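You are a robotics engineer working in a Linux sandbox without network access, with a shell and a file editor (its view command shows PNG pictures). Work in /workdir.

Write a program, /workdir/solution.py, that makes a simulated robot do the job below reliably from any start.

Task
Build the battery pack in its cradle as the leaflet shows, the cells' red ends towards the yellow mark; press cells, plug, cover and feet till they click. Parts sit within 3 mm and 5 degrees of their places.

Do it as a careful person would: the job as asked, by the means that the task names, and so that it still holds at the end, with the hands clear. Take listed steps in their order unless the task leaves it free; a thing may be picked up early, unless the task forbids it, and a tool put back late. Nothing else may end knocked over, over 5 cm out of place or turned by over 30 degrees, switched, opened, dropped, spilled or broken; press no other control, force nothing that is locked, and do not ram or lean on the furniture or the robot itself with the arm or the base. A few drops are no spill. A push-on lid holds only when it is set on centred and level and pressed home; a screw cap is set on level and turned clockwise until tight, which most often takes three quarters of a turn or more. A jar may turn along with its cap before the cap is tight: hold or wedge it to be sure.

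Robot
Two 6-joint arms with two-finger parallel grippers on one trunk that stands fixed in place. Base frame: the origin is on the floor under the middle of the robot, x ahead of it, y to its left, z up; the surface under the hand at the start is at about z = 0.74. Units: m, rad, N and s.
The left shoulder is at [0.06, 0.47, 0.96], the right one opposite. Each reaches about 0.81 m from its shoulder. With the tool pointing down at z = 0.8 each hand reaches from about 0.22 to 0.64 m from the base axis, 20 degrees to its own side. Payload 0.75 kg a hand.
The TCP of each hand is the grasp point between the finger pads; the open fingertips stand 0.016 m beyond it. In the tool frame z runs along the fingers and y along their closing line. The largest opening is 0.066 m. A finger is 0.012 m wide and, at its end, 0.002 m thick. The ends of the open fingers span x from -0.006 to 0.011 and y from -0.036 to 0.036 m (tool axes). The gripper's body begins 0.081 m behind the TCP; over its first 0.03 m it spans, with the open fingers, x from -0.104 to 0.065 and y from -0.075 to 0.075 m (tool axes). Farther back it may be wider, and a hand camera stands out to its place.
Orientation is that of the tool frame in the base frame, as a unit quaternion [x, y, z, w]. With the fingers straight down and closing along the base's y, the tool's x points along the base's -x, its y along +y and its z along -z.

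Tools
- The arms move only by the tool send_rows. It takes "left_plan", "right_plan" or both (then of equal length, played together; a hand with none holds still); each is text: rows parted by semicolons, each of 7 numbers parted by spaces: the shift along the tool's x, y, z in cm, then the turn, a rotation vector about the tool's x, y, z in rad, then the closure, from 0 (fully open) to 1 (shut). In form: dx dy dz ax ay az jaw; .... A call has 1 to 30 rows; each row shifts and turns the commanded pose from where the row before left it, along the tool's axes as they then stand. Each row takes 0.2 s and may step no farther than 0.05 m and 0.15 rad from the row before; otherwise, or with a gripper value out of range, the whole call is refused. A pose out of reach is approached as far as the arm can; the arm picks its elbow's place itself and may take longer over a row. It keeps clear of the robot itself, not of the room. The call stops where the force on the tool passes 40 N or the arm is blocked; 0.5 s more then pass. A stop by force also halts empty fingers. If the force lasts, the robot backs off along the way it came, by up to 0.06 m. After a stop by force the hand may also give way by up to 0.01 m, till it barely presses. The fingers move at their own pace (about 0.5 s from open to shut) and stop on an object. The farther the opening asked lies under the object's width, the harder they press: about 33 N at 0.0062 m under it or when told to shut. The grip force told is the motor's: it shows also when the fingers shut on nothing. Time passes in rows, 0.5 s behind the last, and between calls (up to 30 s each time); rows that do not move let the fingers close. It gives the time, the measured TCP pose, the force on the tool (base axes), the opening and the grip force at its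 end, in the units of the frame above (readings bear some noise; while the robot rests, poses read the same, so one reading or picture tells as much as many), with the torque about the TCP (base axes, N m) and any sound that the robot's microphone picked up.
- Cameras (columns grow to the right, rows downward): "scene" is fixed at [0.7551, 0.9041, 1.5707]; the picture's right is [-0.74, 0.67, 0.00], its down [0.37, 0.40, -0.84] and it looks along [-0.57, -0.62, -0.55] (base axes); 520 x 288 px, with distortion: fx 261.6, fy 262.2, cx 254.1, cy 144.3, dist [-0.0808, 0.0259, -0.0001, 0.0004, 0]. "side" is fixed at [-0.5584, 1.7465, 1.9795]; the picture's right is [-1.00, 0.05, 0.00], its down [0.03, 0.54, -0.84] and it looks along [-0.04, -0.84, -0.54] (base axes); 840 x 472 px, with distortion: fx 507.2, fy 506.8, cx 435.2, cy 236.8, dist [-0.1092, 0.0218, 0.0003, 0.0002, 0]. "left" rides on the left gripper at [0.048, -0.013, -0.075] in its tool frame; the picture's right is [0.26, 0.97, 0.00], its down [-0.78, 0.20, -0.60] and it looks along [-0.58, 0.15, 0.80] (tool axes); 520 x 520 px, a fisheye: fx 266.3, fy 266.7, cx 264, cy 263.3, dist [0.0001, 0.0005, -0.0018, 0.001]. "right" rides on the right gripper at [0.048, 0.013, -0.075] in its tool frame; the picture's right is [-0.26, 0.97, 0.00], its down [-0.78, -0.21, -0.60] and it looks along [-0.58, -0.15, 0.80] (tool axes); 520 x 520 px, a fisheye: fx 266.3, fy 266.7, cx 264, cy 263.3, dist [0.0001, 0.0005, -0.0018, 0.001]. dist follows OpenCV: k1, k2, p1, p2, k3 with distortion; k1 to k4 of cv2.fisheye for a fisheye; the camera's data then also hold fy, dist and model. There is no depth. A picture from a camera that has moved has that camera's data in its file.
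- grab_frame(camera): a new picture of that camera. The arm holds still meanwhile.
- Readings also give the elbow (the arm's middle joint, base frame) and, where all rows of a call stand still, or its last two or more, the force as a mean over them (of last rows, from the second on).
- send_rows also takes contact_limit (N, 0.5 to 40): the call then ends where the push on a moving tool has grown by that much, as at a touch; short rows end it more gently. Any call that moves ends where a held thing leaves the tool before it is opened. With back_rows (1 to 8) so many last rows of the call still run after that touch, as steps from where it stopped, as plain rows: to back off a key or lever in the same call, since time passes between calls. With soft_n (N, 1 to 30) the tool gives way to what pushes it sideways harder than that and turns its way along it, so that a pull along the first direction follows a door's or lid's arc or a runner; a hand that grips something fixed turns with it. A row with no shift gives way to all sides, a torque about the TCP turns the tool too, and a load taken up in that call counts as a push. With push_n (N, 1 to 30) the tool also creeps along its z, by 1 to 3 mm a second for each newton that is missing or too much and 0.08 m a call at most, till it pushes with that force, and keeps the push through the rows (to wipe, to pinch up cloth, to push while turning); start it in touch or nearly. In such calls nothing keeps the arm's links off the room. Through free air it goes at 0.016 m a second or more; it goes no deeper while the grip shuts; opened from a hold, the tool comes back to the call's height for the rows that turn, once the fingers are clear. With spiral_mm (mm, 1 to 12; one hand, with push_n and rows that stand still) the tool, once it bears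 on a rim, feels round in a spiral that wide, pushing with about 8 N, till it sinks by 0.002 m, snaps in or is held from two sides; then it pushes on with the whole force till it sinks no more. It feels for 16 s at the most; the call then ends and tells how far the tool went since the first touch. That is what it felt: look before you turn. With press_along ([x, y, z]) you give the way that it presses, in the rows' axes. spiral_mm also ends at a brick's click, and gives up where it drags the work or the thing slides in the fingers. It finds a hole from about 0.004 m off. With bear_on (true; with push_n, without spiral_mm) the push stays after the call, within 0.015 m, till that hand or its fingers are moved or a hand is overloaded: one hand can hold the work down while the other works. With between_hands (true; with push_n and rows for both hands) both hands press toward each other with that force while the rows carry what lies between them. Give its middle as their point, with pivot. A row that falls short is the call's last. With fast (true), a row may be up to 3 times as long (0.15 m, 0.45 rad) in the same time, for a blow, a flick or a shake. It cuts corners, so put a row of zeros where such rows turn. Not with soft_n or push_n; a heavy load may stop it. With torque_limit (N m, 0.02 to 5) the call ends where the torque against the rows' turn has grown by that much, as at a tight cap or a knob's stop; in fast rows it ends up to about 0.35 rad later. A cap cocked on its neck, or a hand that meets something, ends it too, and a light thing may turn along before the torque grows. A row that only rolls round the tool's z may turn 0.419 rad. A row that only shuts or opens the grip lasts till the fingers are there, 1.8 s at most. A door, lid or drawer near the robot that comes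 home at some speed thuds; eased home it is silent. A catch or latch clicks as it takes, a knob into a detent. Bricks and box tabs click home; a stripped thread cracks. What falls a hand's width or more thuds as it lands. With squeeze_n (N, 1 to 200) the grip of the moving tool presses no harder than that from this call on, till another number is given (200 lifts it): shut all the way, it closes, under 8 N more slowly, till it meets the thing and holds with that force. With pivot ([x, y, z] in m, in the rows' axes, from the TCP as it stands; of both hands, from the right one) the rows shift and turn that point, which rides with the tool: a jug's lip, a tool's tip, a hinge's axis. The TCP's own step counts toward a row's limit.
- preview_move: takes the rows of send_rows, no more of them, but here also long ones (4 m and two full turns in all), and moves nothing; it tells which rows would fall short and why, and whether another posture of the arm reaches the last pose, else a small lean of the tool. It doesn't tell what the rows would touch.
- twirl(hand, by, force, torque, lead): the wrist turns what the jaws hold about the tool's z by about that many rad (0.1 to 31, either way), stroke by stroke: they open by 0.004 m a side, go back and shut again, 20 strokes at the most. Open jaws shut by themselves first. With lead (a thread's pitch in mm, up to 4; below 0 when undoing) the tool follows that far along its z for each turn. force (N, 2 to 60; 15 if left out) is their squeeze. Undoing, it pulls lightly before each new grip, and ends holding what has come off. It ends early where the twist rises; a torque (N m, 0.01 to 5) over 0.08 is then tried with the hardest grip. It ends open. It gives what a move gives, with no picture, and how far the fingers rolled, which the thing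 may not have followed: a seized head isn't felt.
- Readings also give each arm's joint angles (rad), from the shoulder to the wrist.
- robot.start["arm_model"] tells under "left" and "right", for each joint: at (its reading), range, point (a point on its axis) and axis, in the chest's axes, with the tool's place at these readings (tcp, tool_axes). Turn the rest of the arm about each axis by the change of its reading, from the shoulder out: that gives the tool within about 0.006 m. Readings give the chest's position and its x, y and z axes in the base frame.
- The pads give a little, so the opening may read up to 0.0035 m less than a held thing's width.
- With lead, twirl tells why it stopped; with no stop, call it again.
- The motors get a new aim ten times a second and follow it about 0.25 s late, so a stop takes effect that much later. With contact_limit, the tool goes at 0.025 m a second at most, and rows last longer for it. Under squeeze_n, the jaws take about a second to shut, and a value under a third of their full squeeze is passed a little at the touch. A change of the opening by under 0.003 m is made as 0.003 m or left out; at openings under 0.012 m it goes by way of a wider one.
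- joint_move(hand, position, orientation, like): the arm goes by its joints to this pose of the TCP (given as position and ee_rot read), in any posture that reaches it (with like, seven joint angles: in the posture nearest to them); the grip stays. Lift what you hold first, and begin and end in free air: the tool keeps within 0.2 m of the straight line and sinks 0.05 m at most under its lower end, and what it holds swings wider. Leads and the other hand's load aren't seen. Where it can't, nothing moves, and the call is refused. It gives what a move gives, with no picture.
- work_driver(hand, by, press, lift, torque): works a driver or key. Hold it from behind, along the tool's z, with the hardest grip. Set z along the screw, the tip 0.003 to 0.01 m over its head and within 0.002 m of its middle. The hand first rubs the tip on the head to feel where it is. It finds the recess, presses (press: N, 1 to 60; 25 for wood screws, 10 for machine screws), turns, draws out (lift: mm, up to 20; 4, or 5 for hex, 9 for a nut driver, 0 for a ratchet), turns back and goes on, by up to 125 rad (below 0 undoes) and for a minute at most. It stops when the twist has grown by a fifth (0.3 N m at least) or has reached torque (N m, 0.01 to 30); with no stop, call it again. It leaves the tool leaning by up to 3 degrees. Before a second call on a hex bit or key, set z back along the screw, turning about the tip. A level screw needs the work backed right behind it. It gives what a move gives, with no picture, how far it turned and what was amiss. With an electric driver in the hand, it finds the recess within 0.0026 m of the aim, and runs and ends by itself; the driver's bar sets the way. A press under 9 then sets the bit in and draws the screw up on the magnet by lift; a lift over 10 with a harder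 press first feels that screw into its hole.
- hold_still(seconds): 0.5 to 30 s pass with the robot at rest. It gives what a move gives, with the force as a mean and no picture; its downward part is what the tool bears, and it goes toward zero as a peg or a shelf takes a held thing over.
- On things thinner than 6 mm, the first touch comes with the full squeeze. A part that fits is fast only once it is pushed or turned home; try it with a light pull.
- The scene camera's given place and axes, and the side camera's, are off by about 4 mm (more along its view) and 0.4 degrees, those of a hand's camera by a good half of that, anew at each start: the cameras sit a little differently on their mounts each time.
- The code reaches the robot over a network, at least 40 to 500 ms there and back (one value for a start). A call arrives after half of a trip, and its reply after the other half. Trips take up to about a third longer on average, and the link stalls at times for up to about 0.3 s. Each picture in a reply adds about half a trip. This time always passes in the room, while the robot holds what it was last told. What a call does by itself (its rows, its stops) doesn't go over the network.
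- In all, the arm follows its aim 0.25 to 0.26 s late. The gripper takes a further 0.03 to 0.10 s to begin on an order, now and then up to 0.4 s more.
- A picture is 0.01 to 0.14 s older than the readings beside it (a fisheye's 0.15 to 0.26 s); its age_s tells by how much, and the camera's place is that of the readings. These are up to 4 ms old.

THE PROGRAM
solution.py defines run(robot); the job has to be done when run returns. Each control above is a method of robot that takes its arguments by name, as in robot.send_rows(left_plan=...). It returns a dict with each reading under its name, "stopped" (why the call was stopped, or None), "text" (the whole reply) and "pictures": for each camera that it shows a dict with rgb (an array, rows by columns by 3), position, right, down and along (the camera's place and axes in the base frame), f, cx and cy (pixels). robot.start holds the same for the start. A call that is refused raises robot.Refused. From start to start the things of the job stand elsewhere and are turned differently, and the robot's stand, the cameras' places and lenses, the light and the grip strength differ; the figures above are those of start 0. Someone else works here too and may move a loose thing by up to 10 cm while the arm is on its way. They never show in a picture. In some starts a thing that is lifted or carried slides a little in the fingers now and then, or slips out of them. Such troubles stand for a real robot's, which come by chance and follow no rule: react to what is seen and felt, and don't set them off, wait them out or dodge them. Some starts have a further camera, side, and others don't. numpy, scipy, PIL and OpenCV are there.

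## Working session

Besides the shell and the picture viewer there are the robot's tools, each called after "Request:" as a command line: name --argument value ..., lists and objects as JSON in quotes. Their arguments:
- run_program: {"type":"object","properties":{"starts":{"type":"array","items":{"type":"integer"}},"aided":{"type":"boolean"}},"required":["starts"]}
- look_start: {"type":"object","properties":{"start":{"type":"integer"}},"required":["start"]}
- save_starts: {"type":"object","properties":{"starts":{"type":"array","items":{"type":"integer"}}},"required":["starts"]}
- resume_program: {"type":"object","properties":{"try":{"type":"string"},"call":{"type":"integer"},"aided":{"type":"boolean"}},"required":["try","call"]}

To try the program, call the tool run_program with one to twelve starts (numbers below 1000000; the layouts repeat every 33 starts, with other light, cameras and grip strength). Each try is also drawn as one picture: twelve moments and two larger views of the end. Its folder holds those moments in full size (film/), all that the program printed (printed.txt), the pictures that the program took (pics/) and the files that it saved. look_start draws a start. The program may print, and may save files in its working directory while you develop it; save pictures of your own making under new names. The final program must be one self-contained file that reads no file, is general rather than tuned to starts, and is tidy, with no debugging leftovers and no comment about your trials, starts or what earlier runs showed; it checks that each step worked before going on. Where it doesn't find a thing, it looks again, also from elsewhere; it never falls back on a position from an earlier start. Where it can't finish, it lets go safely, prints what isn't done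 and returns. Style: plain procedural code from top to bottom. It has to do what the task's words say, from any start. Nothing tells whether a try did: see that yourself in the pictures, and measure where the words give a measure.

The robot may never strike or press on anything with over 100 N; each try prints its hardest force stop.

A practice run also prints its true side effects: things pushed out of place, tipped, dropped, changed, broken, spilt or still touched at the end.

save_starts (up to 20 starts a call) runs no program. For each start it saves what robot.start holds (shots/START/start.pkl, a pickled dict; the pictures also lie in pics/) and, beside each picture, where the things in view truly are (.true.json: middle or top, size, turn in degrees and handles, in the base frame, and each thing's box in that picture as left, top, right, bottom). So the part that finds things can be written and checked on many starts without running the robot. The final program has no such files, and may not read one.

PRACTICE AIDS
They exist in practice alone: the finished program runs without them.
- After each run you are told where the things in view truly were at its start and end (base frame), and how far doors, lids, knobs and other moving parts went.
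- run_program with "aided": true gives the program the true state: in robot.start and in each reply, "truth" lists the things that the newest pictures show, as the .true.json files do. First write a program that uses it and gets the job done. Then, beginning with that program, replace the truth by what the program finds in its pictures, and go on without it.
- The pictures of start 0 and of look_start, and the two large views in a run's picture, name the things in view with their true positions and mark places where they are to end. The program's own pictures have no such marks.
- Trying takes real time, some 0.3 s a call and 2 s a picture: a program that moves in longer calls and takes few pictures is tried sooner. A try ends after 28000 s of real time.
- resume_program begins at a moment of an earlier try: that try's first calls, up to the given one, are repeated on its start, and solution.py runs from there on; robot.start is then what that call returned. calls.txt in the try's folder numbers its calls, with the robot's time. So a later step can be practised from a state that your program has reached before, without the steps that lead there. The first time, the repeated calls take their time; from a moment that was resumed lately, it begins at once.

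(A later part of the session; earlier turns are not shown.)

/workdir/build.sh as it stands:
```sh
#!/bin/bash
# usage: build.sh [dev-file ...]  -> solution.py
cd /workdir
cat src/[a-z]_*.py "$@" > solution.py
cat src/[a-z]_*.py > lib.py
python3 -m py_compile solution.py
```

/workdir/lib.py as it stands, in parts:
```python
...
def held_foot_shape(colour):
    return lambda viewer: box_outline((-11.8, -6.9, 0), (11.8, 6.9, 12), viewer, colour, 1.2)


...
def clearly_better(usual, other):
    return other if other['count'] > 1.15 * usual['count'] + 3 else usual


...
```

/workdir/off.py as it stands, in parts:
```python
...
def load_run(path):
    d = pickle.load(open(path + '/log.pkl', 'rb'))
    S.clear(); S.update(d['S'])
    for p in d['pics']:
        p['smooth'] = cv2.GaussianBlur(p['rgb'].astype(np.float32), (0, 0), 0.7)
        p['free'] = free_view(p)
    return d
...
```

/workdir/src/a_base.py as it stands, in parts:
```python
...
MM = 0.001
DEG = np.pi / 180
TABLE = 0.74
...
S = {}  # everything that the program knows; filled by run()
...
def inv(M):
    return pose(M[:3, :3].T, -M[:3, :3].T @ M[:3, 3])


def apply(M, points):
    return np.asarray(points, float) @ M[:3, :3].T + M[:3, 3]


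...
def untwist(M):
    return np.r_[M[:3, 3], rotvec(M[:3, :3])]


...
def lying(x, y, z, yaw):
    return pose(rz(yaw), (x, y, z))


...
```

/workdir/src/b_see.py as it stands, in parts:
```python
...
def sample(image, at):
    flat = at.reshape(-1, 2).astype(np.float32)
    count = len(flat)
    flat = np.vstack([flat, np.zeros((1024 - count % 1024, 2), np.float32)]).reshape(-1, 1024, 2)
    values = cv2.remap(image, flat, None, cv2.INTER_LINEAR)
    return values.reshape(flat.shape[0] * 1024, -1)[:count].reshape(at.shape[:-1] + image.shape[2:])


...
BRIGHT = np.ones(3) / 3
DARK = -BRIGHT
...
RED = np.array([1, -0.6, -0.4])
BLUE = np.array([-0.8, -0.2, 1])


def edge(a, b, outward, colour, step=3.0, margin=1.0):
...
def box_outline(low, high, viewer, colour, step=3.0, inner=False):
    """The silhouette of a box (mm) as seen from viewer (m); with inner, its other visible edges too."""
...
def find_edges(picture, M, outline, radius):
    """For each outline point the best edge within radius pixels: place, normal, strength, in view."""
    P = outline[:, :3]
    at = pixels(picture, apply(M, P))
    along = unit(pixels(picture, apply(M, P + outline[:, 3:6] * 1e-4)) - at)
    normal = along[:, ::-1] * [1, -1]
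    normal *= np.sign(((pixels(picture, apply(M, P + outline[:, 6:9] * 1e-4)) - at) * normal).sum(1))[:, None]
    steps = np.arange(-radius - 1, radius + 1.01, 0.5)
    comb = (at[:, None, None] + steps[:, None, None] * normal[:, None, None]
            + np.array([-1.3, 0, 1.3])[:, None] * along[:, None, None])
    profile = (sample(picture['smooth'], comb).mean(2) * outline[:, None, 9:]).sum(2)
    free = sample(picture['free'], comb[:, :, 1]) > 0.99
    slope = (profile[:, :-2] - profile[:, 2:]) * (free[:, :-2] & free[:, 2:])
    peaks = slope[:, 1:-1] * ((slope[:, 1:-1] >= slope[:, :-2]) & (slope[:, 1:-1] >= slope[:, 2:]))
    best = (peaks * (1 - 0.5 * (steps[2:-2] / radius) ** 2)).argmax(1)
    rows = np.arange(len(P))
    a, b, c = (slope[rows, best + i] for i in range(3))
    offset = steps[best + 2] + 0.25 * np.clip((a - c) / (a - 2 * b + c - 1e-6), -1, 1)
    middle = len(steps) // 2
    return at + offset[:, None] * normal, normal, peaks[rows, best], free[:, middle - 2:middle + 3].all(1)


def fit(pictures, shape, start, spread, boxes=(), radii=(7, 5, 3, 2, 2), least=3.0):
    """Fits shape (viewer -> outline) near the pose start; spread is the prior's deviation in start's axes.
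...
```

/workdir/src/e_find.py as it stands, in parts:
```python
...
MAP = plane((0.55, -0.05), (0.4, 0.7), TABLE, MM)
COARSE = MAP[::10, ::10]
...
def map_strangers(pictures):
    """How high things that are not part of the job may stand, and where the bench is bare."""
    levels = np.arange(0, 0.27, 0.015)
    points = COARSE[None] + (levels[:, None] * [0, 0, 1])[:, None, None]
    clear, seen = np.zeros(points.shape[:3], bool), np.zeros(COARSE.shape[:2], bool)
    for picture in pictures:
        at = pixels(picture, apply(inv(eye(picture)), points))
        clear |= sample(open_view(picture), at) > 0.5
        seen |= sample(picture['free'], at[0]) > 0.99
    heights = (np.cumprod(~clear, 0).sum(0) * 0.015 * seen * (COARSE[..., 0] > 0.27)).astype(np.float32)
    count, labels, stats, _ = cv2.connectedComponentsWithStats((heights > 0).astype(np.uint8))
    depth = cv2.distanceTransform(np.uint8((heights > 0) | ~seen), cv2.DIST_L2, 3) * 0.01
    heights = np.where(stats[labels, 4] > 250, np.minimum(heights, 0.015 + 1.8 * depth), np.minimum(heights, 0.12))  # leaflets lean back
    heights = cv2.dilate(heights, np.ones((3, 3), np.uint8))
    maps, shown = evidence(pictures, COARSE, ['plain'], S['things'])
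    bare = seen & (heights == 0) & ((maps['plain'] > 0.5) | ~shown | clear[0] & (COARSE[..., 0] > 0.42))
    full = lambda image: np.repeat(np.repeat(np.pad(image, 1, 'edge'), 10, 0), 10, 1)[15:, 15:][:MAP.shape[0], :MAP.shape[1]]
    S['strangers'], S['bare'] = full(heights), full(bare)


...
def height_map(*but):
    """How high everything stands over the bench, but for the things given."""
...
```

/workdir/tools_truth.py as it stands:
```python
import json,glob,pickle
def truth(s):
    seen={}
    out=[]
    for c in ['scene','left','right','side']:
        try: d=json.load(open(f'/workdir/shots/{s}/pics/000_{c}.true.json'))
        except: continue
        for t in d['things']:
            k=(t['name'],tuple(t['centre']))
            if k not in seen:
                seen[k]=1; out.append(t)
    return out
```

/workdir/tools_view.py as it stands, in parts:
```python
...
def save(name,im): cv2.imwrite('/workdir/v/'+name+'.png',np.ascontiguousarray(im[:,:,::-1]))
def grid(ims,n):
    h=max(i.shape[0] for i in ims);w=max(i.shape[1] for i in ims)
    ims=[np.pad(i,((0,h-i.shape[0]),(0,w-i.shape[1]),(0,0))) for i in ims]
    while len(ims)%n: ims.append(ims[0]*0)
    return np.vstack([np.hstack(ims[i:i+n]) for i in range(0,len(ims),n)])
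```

```bash
cd /workdir && python3 - <<'E'
def sub(path, old, new):
    s=open(path).read(); assert s.count(old)==1, (path, old, s.count(old)); open(path,'w').write(s.replace(old,new))
B='src/b_see.py'
sub(B,'''BLUE = np.array([-0.8, -0.2, 1])
''','''BLUE = np.array([-0.8, -0.2, 1])
EITHER = np.zeros(3)  # stands for brighter or darker
''')
sub(B,'''    profile = (sample(picture['smooth'], comb).mean(2) * outline[:, None, 9:]).sum(2)
''','''    either = ~outline[:, 9:].any(1, keepdims=True)
    profile = (sample(picture['smooth'], comb).mean(2) * (outline[:, 9:] + either * BRIGHT)[:, None]).sum(2)
''')
sub(B,'''    peaks = slope[:, 1:-1] *''','''    slope = np.where(either, np.abs(slope), slope)
    peaks = slope[:, 1:-1] *''')
E
./build.sh; cat > t1.py <<'E'
from off import *
import glob
V={'plug':{'old':plug_shape,'either':lambda v:box_outline((-8,-19.9,-9.9),(8,19.9,9.9),v,EITHER,1.5),'inner':lambda v:box_outline((-8,-19.9,-9.9),(8,19.9,9.9),v,EITHER,1.5,True)},
'board':{'old':board_shape,'either':lambda v:box_outline((-61.6,-0.9,0.5),(61.6,0.9,18),v,EITHER,2),'inner':lambda v:box_outline((-61.6,-0.8,0.5),(61.6,0.8,18),v,EITHER,2,True)},
'foot':{'dark':held_foot_shape(DARK),'bright':held_foot_shape(BRIGHT),'either':held_foot_shape(EITHER),'inner':lambda v:box_outline((-11.8,-6.9,0),(11.8,6.9,12),v,EITHER,1.2,True)}}
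for kind in V:
  for f in sorted(glob.glob('runs/017_start[1456]/log.pkl')):
    d=load_run(f[:-8]); done=set()
    for F in d['fits'][::-1]:
        if F['shape']==kind+'_shape' and len(F['pics'])==1 and len(F['boxes'])==0 and abs(max(F['spread'][:3])-0.0008)<1e-6 and F['pics'][0] not in done:
            p=d['pics'][F['pics'][0]]; done.add(F['pics'][0]); out=[]
            for name,sh in V[kind].items():
                closing=np.array(F['spread'][:3])<0.0006
                r=fit([p],sh,F['start'],F['spread'],radii=(5,3,2,2))
                r2=fit([p],sh,F['start'],np.r_[np.where(closing,0.0005,0.005),np.where(closing,8*DEG,DEG)],radii=(16,12,9,7,5,3,2,2))
                r3=clearly_better(r,r2)
                e=untwist(inv(F['start'])@r3['pose'])
                out.append(f"|{name[:3]} {r3['count']:3d} {r3['share']:.2f}{'W' if r3 is r2 else ' '} {e[0]*1000:4.1f} {e[1]*1000:4.1f} {e[2]*1000:4.1f} {np.linalg.norm(e[3:])/DEG:3.1f}")
            print(kind[:2],f[14],F['pics'][0],*out)
E
./py t1.py
```

```text
pl 1 101 |old  61 1.00   0.1  0.0  0.2 0.2 |eit  61 1.00   0.1  0.0  0.2 0.2 |inn  69 0.86  -0.0  0.0  0.0 0.8
pl 1 100 |old  61 1.00  -0.0 -0.0  0.1 0.1 |eit  60 0.98  -0.0 -0.0  0.1 0.1 |inn  65 0.81  -0.1 -0.0 -0.1 0.6
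pl 1 99 |old  59 0.97  -0.3 -0.1 -0.0 0.5 |eit  60 0.98  -0.3 -0.1 -0.0 0.5 |inn  66 0.82  -0.3 -0.1 -0.1 0.5
pl 1 93 |old  50 0.83   0.2  0.0  0.0 0.4 |eit  56 0.93   0.1  0.0  0.0 0.5 |inn  74 0.93   0.3  0.0  0.1 0.4
pl 1 92 |old  51 0.85W  0.2 -0.0 -1.8 0.1 |eit  49 0.82W  0.0 -0.0 -2.0 1.6 |inn  51 0.93W  0.1 -0.0 -2.0 2.1
pl 1 79 |old  25 0.40W  1.6  0.0 -0.8 0.5 |eit  50 0.81W  1.2 -0.0 -1.7 0.4 |inn  63 0.78W  0.4 -0.0 -2.8 2.9
pl 4 105 |old  60 1.00   0.0  0.1  0.0 0.2 |eit  60 1.00   0.0  0.1  0.0 0.2 |inn  74 0.95  -0.2  0.1 -0.3 1.2
pl 4 104 |old  60 1.00  -0.1 -0.0 -0.1 0.2 |eit  60 1.00  -0.1 -0.0 -0.1 0.1 |inn  72 0.91  -0.3 -0.0 -0.4 1.3
pl 4 103 |old  56 0.93   0.0 -0.0  0.0 0.1 |eit  56 0.93   0.0 -0.0  0.0 0.1 |inn  67 0.85  -0.3  0.1 -0.3 1.3
pl 4 102 |old  54 0.90  -0.0 -0.0 -0.0 0.1 |eit  54 0.90  -0.0 -0.0 -0.0 0.1 |inn  67 0.85  -0.3  0.1 -0.4 1.1
pl 4 101 |old  60 1.00   0.0  0.1  0.1 0.2 |eit  60 1.00   0.0  0.1  0.1 0.2 |inn  72 0.91  -0.2  0.1 -0.2 1.2
pl 4 100 |old  59 0.98   0.1 -0.0  0.2 0.2 |eit  59 0.98   0.1 -0.0  0.2 0.2 |inn  70 0.89  -0.2 -0.0 -0.1 1.2
pl 4 99 |old  58 0.97  -0.5  0.1 -0.1 0.5 |eit  60 1.00  -0.5  0.1 -0.1 0.5 |inn  63 0.80  -0.6  0.1 -0.2 0.3
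pl 4 93 |old  57 0.93  -0.0  0.0 -0.0 0.2 |eit  57 0.93  -0.0  0.0 -0.0 0.2 |inn  72 0.90   0.3  0.1  0.1 0.7
pl 4 92 |old  56 0.92  -0.3  0.1 -1.0 0.8 |eit  56 0.92  -0.3  0.1 -1.0 0.8 |inn  72 0.90   0.6  0.2 -0.6 2.0
pl 4 79 |old  18 0.31   0.7  0.0 -0.3 0.3 |eit  45 0.79W -1.5 -0.0 -1.9 11.5 |inn  62 0.75W -5.4 -0.1 -8.7 3.6
pl 5 136 |old  58 0.88  -0.0  0.0  0.1 0.1 |eit  58 0.88  -0.1  0.0  0.1 0.1 |inn  77 0.91  -0.1  0.0  0.2 0.3
pl 5 135 |old  58 0.88  -0.0 -0.0  0.0 0.2 |eit  58 0.88  -0.0 -0.0  0.0 0.2 |inn  76 0.89  -0.1 -0.0  0.1 0.3
pl 5 134 |old  54 0.82  -0.6  0.0 -0.1 0.2 |eit  54 0.82  -0.6  0.0 -0.1 0.2 |inn  68 0.80  -0.4  0.0 -0.0 1.7
pl 5 128 |old  57 0.95   0.1 -0.0  0.2 0.1 |eit  59 0.98   0.1 -0.0  0.2 0.1 |inn  71 0.90   0.0 -0.0  0.1 0.5
pl 5 127 |old  43 0.72   0.0 -0.1  0.0 0.2 |eit  52 0.87   0.1 -0.1  0.1 0.2 |inn  63 0.80  -0.1 -0.2 -0.1 0.9
pl 5 121 |old  56 1.00   0.1 -0.1  0.1 0.4 |eit  56 1.00   0.1 -0.1  0.1 0.4 |inn  86 1.00   0.2 -0.2  0.2 0.7
pl 5 120 |old  52 0.93  -0.1 -1.3 -0.1 0.1 |eit  54 0.96  -0.2 -1.3 -0.1 0.1 |inn  82 0.95  -0.1 -1.4 -0.1 0.4
pl 6 102 |old  59 0.98  -0.1 -0.0  0.2 0.1 |eit  59 0.98  -0.1 -0.0  0.2 0.1 |inn  78 0.99  -0.2 -0.0  0.3 0.5
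pl 6 101 |old  56 0.93  -0.1 -0.0  0.4 0.5 |eit  56 0.93  -0.1 -0.0  0.4 0.5 |inn  70 0.89  -0.3 -0.0  0.5 0.1
pl 6 100 |old  44 0.72  -1.0 -0.2 -0.3 0.4 |eit  51 0.84  -1.0 -0.2 -0.3 0.4 |inn  63 0.79  -0.9 -0.2 -0.3 1.1
pl 6 94 |old  27 0.46  -0.0 -0.0  0.1 0.0 |eit  59 1.00  -0.1  0.0  0.1 0.4 |inn  80 1.00  -0.1  0.0  0.1 0.5
pl 6 93 |old  43 0.73  -0.2  0.2  0.0 0.2 |eit  43 0.73  -0.2  0.2  0.0 0.2 |inn  61 0.77  -0.1  0.1  0.1 0.2
pl 6 80 |old  24 0.41   0.1 -0.1 -0.2 0.1 |eit  48 0.80W -3.0 -0.1 -2.0 16.1 |inn  63 0.75W -8.1 -0.2 -9.1 7.2
bo 1 73 |old  46 0.57  -0.2  0.0  0.1 0.4 |eit  54 0.68   0.0  0.1  0.0 0.4 |inn  85 0.75  -0.0  0.1 -0.1 0.5
bo 1 72 |old  33 0.41  -0.1  0.2  0.1 0.2 |eit  68 0.85   0.0  0.2 -0.0 0.7 |inn 105 0.93  -0.1  0.1 -0.1 0.5
bo 1 71 |old  56 0.70  -0.3 -0.0  0.1 0.3 |eit  59 0.74   0.2  0.2 -0.1 0.8 |inn  75 0.66  -0.2  0.0  0.0 0.7
bo 4 73 |old  45 0.67   0.0  0.0  0.0 0.2 |eit  53 0.79   0.0 -0.1  0.1 0.2 |inn  63 0.68   0.0 -0.0  0.1 0.7
bo 4 72 |old  33 0.49   0.1  0.2  0.1 0.8 |eit  45 0.67   0.2  0.2  0.1 1.0 |inn  59 0.63   0.2  0.2  0.1 1.3
bo 4 71 |old  47 0.70   0.1 -0.1 -0.0 0.5 |eit  55 0.82   0.2 -0.2  0.0 0.5 |inn  74 0.80   0.3 -0.2  0.1 0.3
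bo 5 102 |old  48 0.74   0.0 -0.1  0.0 0.2 |eit  63 0.97   0.1 -0.2  0.0 0.3 |inn  88 0.97   0.1 -0.2 -0.0 0.9
bo 5 101 |old  28 0.43   0.0 -0.0  0.0 0.4 |eit  53 0.82   0.2 -0.1 -0.0 0.3 |inn  74 0.82   0.2 -0.3 -0.0 0.7
bo 5 100 |old  47 0.72   0.5 -0.0 -0.1 0.3 |eit  51 0.78   0.5 -0.1 -0.1 0.2 |inn  74 0.81   0.4  0.0 -0.1 0.6
bo 6 74 |old  35 0.51  -0.5 -0.0 -0.0 0.6 |eit  53 0.78   0.0 -0.2  0.1 0.4 |inn  75 0.72   0.2 -0.1  0.1 0.8
bo 6 73 |old  41 0.59   0.2 -0.0 -0.0 0.4 |eit  49 0.71   0.3 -0.2  0.0 0.4 |inn  67 0.64   0.3 -0.1  0.1 0.5
bo 6 72 |old  35 0.51  -0.0 -0.1  0.0 0.2 |eit  55 0.81   0.0 -0.2  0.1 0.4 |inn  67 0.65   0.2 -0.1  0.2 0.8
bo 6 71 |old  24 0.35   0.1 -0.1  0.0 0.2 |eit  41 0.60   0.0 -0.2  0.1 0.4 |inn  66 0.64   0.1 -0.1  0.1 0.4
bo 6 70 |old  52 0.76   0.4  0.0 -0.1 0.3 |eit  53 0.79  -0.5 -0.1  0.1 0.5 |inn  69 0.67   0.3  0.0  0.1 0.8
fo 1 142 |dar  10 0.28   0.9  0.0 -0.1 0.3 |bri  34 0.92   0.0  0.1 -0.1 0.2 |eit  34 0.92   0.0  0.1 -0.1 0.2 |inn  35 0.83   0.0  0.0  0.1 0.3
fo 1 141 |dar   8 0.22   0.9 -0.0 -0.1 0.3 |bri  36 0.97  -0.0  0.2  0.2 0.1 |eit  36 0.97  -0.0  0.2  0.2 0.1 |inn  37 0.88   0.0  0.2  0.2 0.2
fo 1 140 |dar  36 0.97W  0.5  0.0  5.6 3.7 |bri  13 0.33  -0.2 -0.1 -0.1 0.1 |eit  33 0.87  -0.5  0.3  0.8 0.3 |inn  39 0.91  -0.5  0.3  0.8 0.3
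fo 1 128 |dar  34 0.94   0.1  0.1 -0.6 0.1 |bri  11 0.31  -0.0 -0.9 -0.1 0.3 |eit  34 0.94   0.1  0.1 -0.6 0.1 |inn  34 0.94   0.1  0.1 -0.6 0.1
fo 1 127 |dar  25 0.68W  0.2 -0.1  4.1 0.3 |bri  19 0.51  -0.0 -0.7 -0.2 0.2 |eit  29 0.78W  0.2 -0.1  4.2 0.3 |inn  29 0.78W  0.2 -0.1  4.2 0.3
fo 1 123 |dar  13 0.33W -1.6  0.0  2.0 2.0 |bri  38 1.00  -0.1 -0.0  0.5 0.7 |eit  38 1.00  -0.1 -0.0  0.5 0.7 |inn  62 0.98  -0.1 -0.0  0.4 0.7
fo 1 122 |dar  18 0.55W  1.6  0.0  6.9 3.5 |bri  37 0.97  -0.0 -0.1  0.1 0.6 |eit  37 0.97  -0.0 -0.1  0.1 0.6 |inn  60 0.95  -0.1  0.0  0.3 0.6
fo 1 121 |dar  37 0.97W -0.4 -0.1  3.4 0.4 |bri  19 0.51   1.0  0.0  0.1 0.2 |eit  30 0.79  -0.2 -0.5  0.3 0.4 |inn  49 0.78  -0.2 -0.3  0.4 0.4
fo 4 136 |dar  11 0.27W -1.7 -0.0 -0.6 0.4 |bri  33 0.87  -0.2 -0.0  0.5 0.2 |eit  33 0.87  -0.2 -0.0  0.5 0.2 |inn  51 0.84W -0.6 -0.3  2.1 2.0
fo 4 135 |dar  11 0.44W  4.5  0.0  1.8 0.9 |bri  32 0.84  -0.3  0.0  0.3 0.1 |eit  32 0.84  -0.3  0.0  0.3 0.1 |inn  44 0.72  -0.3 -0.0  0.2 0.7
fo 4 134 |dar  37 1.00   0.9  0.6  0.9 0.6 |bri  11 0.37W  4.4 -0.0  1.1 0.5 |eit  37 1.00   0.9  0.6  0.9 0.6 |inn  51 0.84W  1.0  0.5  1.4 3.4
fo 4 130 |dar  29 0.81  -0.2 -0.1 -0.2 0.5 |bri   6 0.15W  0.8  0.0 -0.0 0.0 |eit  29 0.81  -0.2 -0.1 -0.2 0.5 |inn  30 0.73  -0.2 -0.1 -0.2 0.6
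fo 4 129 |dar  31 0.86W -0.1  0.3  5.2 0.8 |bri   2 0.06   0.1  0.0  0.0 0.0 |eit  25 0.71  -0.1  0.4  0.3 0.3 |inn  27 0.69  -0.1  0.4  0.1 0.3
fo 4 117 |dar   0 0.00   0.0  0.0  0.0 0.0 |bri  37 1.00  -0.3  0.0  0.0 0.2 |eit  37 1.00  -0.3  0.0  0.0 0.2 |inn  38 1.00  -0.3  0.0  0.0 0.3
fo 4 116 |dar  26 0.55W -0.3 -2.3 -0.0 0.6 |bri  38 1.00W  0.4  0.1  4.5 2.3 |eit  38 1.00W  0.4  0.1  4.5 2.3 |inn  38 1.00W  0.4  0.1  4.5 2.2
fo 4 115 |dar  17 0.59   0.1  1.2  0.2 0.5 |bri  11 0.25  -0.0  0.3  0.0 0.3 |eit  17 0.59   0.1  1.2  0.2 0.5 |inn  17 0.59   0.1  1.2  0.2 0.6
fo 5 154 |dar  20 0.56  -1.3  0.0  0.0 0.2 |bri  31 0.82   0.0  0.1  0.2 0.1 |eit  31 0.82   0.0  0.1  0.2 0.1 |inn  52 0.83   0.1  0.1  0.2 0.3
fo 5 153 |dar  20 0.56   0.1  0.0  0.0 0.3 |bri  31 0.82W  1.5  0.2  3.1 0.3 |eit  32 0.89   0.1  0.4  0.5 0.3 |inn  54 0.86W  1.5  0.2  3.2 0.7
fo 5 152 |dar  28 0.78W -1.8  0.1 -2.0 0.1 |bri   4 0.11W -0.7  0.0  0.4 0.1 |eit  28 0.78W -1.8  0.1 -2.0 0.1 |inn  30 0.48  -0.2 -0.0 -0.1 0.2
fo 5 148 |dar  19 0.73W  6.2  0.0 -2.9 3.3 |bri  35 0.97  -0.1 -0.2  0.1 0.1 |eit  35 0.97  -0.1 -0.2  0.1 0.1 |inn  55 0.93  -0.2  0.0  0.4 1.3
fo 5 147 |dar   8 0.22  -0.4  0.0 -0.3 0.1 |bri  29 0.78  -0.3  0.0 -0.2 0.3 |eit  37 1.00  -0.2  0.0 -0.5 0.3 |inn  56 0.93  -0.3  0.1 -0.3 1.3
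fo 5 146 |dar  36 1.00W  2.3 -0.4 -0.3 0.7 |bri  12 0.44W  4.8 -0.0  2.7 1.1 |eit  36 1.00W  2.3 -0.4 -0.3 0.7 |inn  55 0.93W  2.3 -0.4 -0.0 3.0
fo 6 125 |dar  16 0.50W -0.0 -3.4  0.7 0.2 |bri  32 0.84   0.1  0.0 -0.1 0.2 |eit  32 0.84   0.1  0.0 -0.1 0.2 |inn  58 0.76W  0.2  1.4  8.4 9.8
fo 6 124 |dar  16 0.50W -0.0 -3.3  0.7 0.2 |bri  34 0.89   0.0  0.1 -0.1 0.2 |eit  34 0.89   0.0  0.1 -0.1 0.2 |inn  60 0.81W  0.2  1.5  8.4 10.1
fo 6 123 |dar  36 0.97   0.2 -0.8  0.4 0.4 |bri  16 0.50W  0.0 -2.8  0.5 0.3 |eit  36 0.97   0.2 -0.8  0.4 0.4 |inn  50 0.91   0.5 -0.8  0.3 0.9
fo 6 119 |dar  32 0.89  -0.0 -0.2 -0.3 0.3 |bri   7 0.22W -0.0 -4.1  1.9 0.6 |eit  32 0.89  -0.0 -0.2 -0.3 0.3 |inn  37 0.73  -0.4 -0.2 -0.3 0.4
fo 6 118 |dar  34 0.94  -0.1 -1.4 -0.1 0.4 |bri   0 0.00   0.0  0.0  0.0 0.0 |eit  34 0.94  -0.1 -1.4 -0.1 0.4 |inn  39 0.76  -0.4 -1.4 -0.1 0.4
fo 6 114 |dar  18 0.78W  6.6 -0.1 -3.7 7.4 |bri  37 1.00  -0.1  0.0  0.2 0.2 |eit  37 1.00  -0.1  0.0  0.2 0.2 |inn  51 0.85  -0.1  0.1  0.3 0.7
fo 6 113 |dar   8 0.22  -0.0 -0.0 -0.0 0.1 |bri  29 0.78   0.1 -0.0  0.1 0.1 |eit  37 1.00   0.1 -0.0 -0.2 0.1 |inn  50 0.83   0.1  0.0 -0.1 0.6
fo 6 112 |dar  37 1.00   0.9 -0.6 -0.1 0.3 |bri   0 0.00   0.0  0.0 -0.0 0.0 |eit  37 1.00   0.9 -0.6 -0.1 0.3 |inn  46 0.77   0.8 -0.6 -0.0 0.3
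```

```bash
cd /workdir && python3 - <<'E'
def sub(path, old, new):
    s=open(path).read(); assert s.count(old)==1, (path, old, s.count(old)); open(path,'w').write(s.replace(old,new))
E='src/e_find.py'
sub(E,'''    count, labels, stats, _ = cv2.connectedComponentsWithStats((heights > 0).astype(np.uint8))
    depth = cv2.distanceTransform(np.uint8((heights > 0) | ~seen), cv2.DIST_L2, 3) * 0.01
    heights = np.where(stats[labels, 4] > 250, np.minimum(heights, 0.015 + 1.8 * depth), np.minimum(heights, 0.12))  # leaflets lean back
''','''    depth = cv2.distanceTransform(np.uint8((heights > 0) | ~seen & (COARSE[..., 0] > 0.42)), cv2.DIST_L2, 3) * 0.01
    wide = cv2.dilate(np.uint8(depth > 0.075), cv2.getStructuringElement(cv2.MORPH_ELLIPSE, (21, 21)))
    heights = np.minimum(heights, np.where(wide, 0.015 + 1.8 * depth, 0.135))  # wide things are leaflets, which lean back
''')
E
./build.sh; cat > tmap.py <<'E'
from off import *
import glob,sys
from tools_truth import truth
ims=[]
for f in sorted(glob.glob(f'runs/{sys.argv[1]}/log.pkl')):
    d=load_run(f[:-8]); s=int(f.split('start')[1].split('/')[0])
    S['things']=next(p['things'] for p in d['pics'] if len(p['things'])>3)
    map_strangers(d['pics'][:8])
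    H=height_map()
    im=cv2.applyColorMap(np.uint8(np.clip(H/0.2,0,1)*255),cv2.COLORMAP_JET)[...,::-1].copy(); im[(H==0)&S['bare']]=(200,200,200); im[(H==0)&~S['bare']]=(90,90,90)
    o=[]
    for t in truth(s%33):
        if t['name'] in ('laptop drive','dusty fan') or 'battery' not in t['name'] and t['name'] not in('rubber foot','plug block','cell holder','protection board','leaflet'):
            P=apply(lying(*t['centre'],t['yaw']*DEG),np.array([[a,b,0] for a in np.linspace(-.5,.5,7) for b in np.linspace(-.5,.5,7)])*t['size'])
            uv=((P[:,:2]-MAP[0,0,:2])/MM).astype(int); ok=(uv>=0).all(1)&(uv[:,0]<H.shape[1])&(uv[:,1]<H.shape[0])
            if ok.any():
                D=cv2.dilate(H,np.ones((17,17),np.uint8)); h=D[uv[ok,1],uv[ok,0]]
                o.append(f"{t['name']} h{(t['centre'][2]+t['size'][2]/2-TABLE)*1000:.0f}: {h.min()*1000:.0f}..{h.max()*1000:.0f}")
                cv2.polylines(im,[cv2.convexHull(uv[ok])],True,(255,0,255),3)
    print(s,o)
    ims.append(cv2.resize(im.transpose(1,0,2)[::-1,::-1],None,fx=0.4,fy=0.4,interpolation=cv2.INTER_AREA))
save('a',grid(ims,3))
E
./py tmap.py '017_*'
```

```text
0 ['dusty fan h12: 30..60', 'laptop drive h105: 120..135']
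1 ['laptop drive h105: 101..204', 'dusty fan h12: 45..60', 'drive holder h26: 67..238']
2 ['laptop drive h105: 101..221', 'drive holder h26: 74..238', 'dusty fan h12: 45..75']
4 ['laptop drive h105: 106..135', 'dusty fan h12: 45..75', 'drive holder h26: 60..153']
5 ['laptop drive h105: 135..135', 'drive holder h26: 45..135', 'dusty fan h12: 30..60']
6 ['laptop drive h105: 135..135', 'drive holder h26: 60..135', 'dusty fan h12: 30..60']
7 ['laptop drive h105: 135..135', 'drive holder h26: 60..135', 'dusty fan h12: 45..60']
8 ['laptop drive h105: 101..204', 'drive holder h26: 67..238', 'green plug h31: 285..285']
9 ['dusty fan h12: 45..75', 'laptop drive h105: 108..234', 'drive holder h26: 81..244']
```

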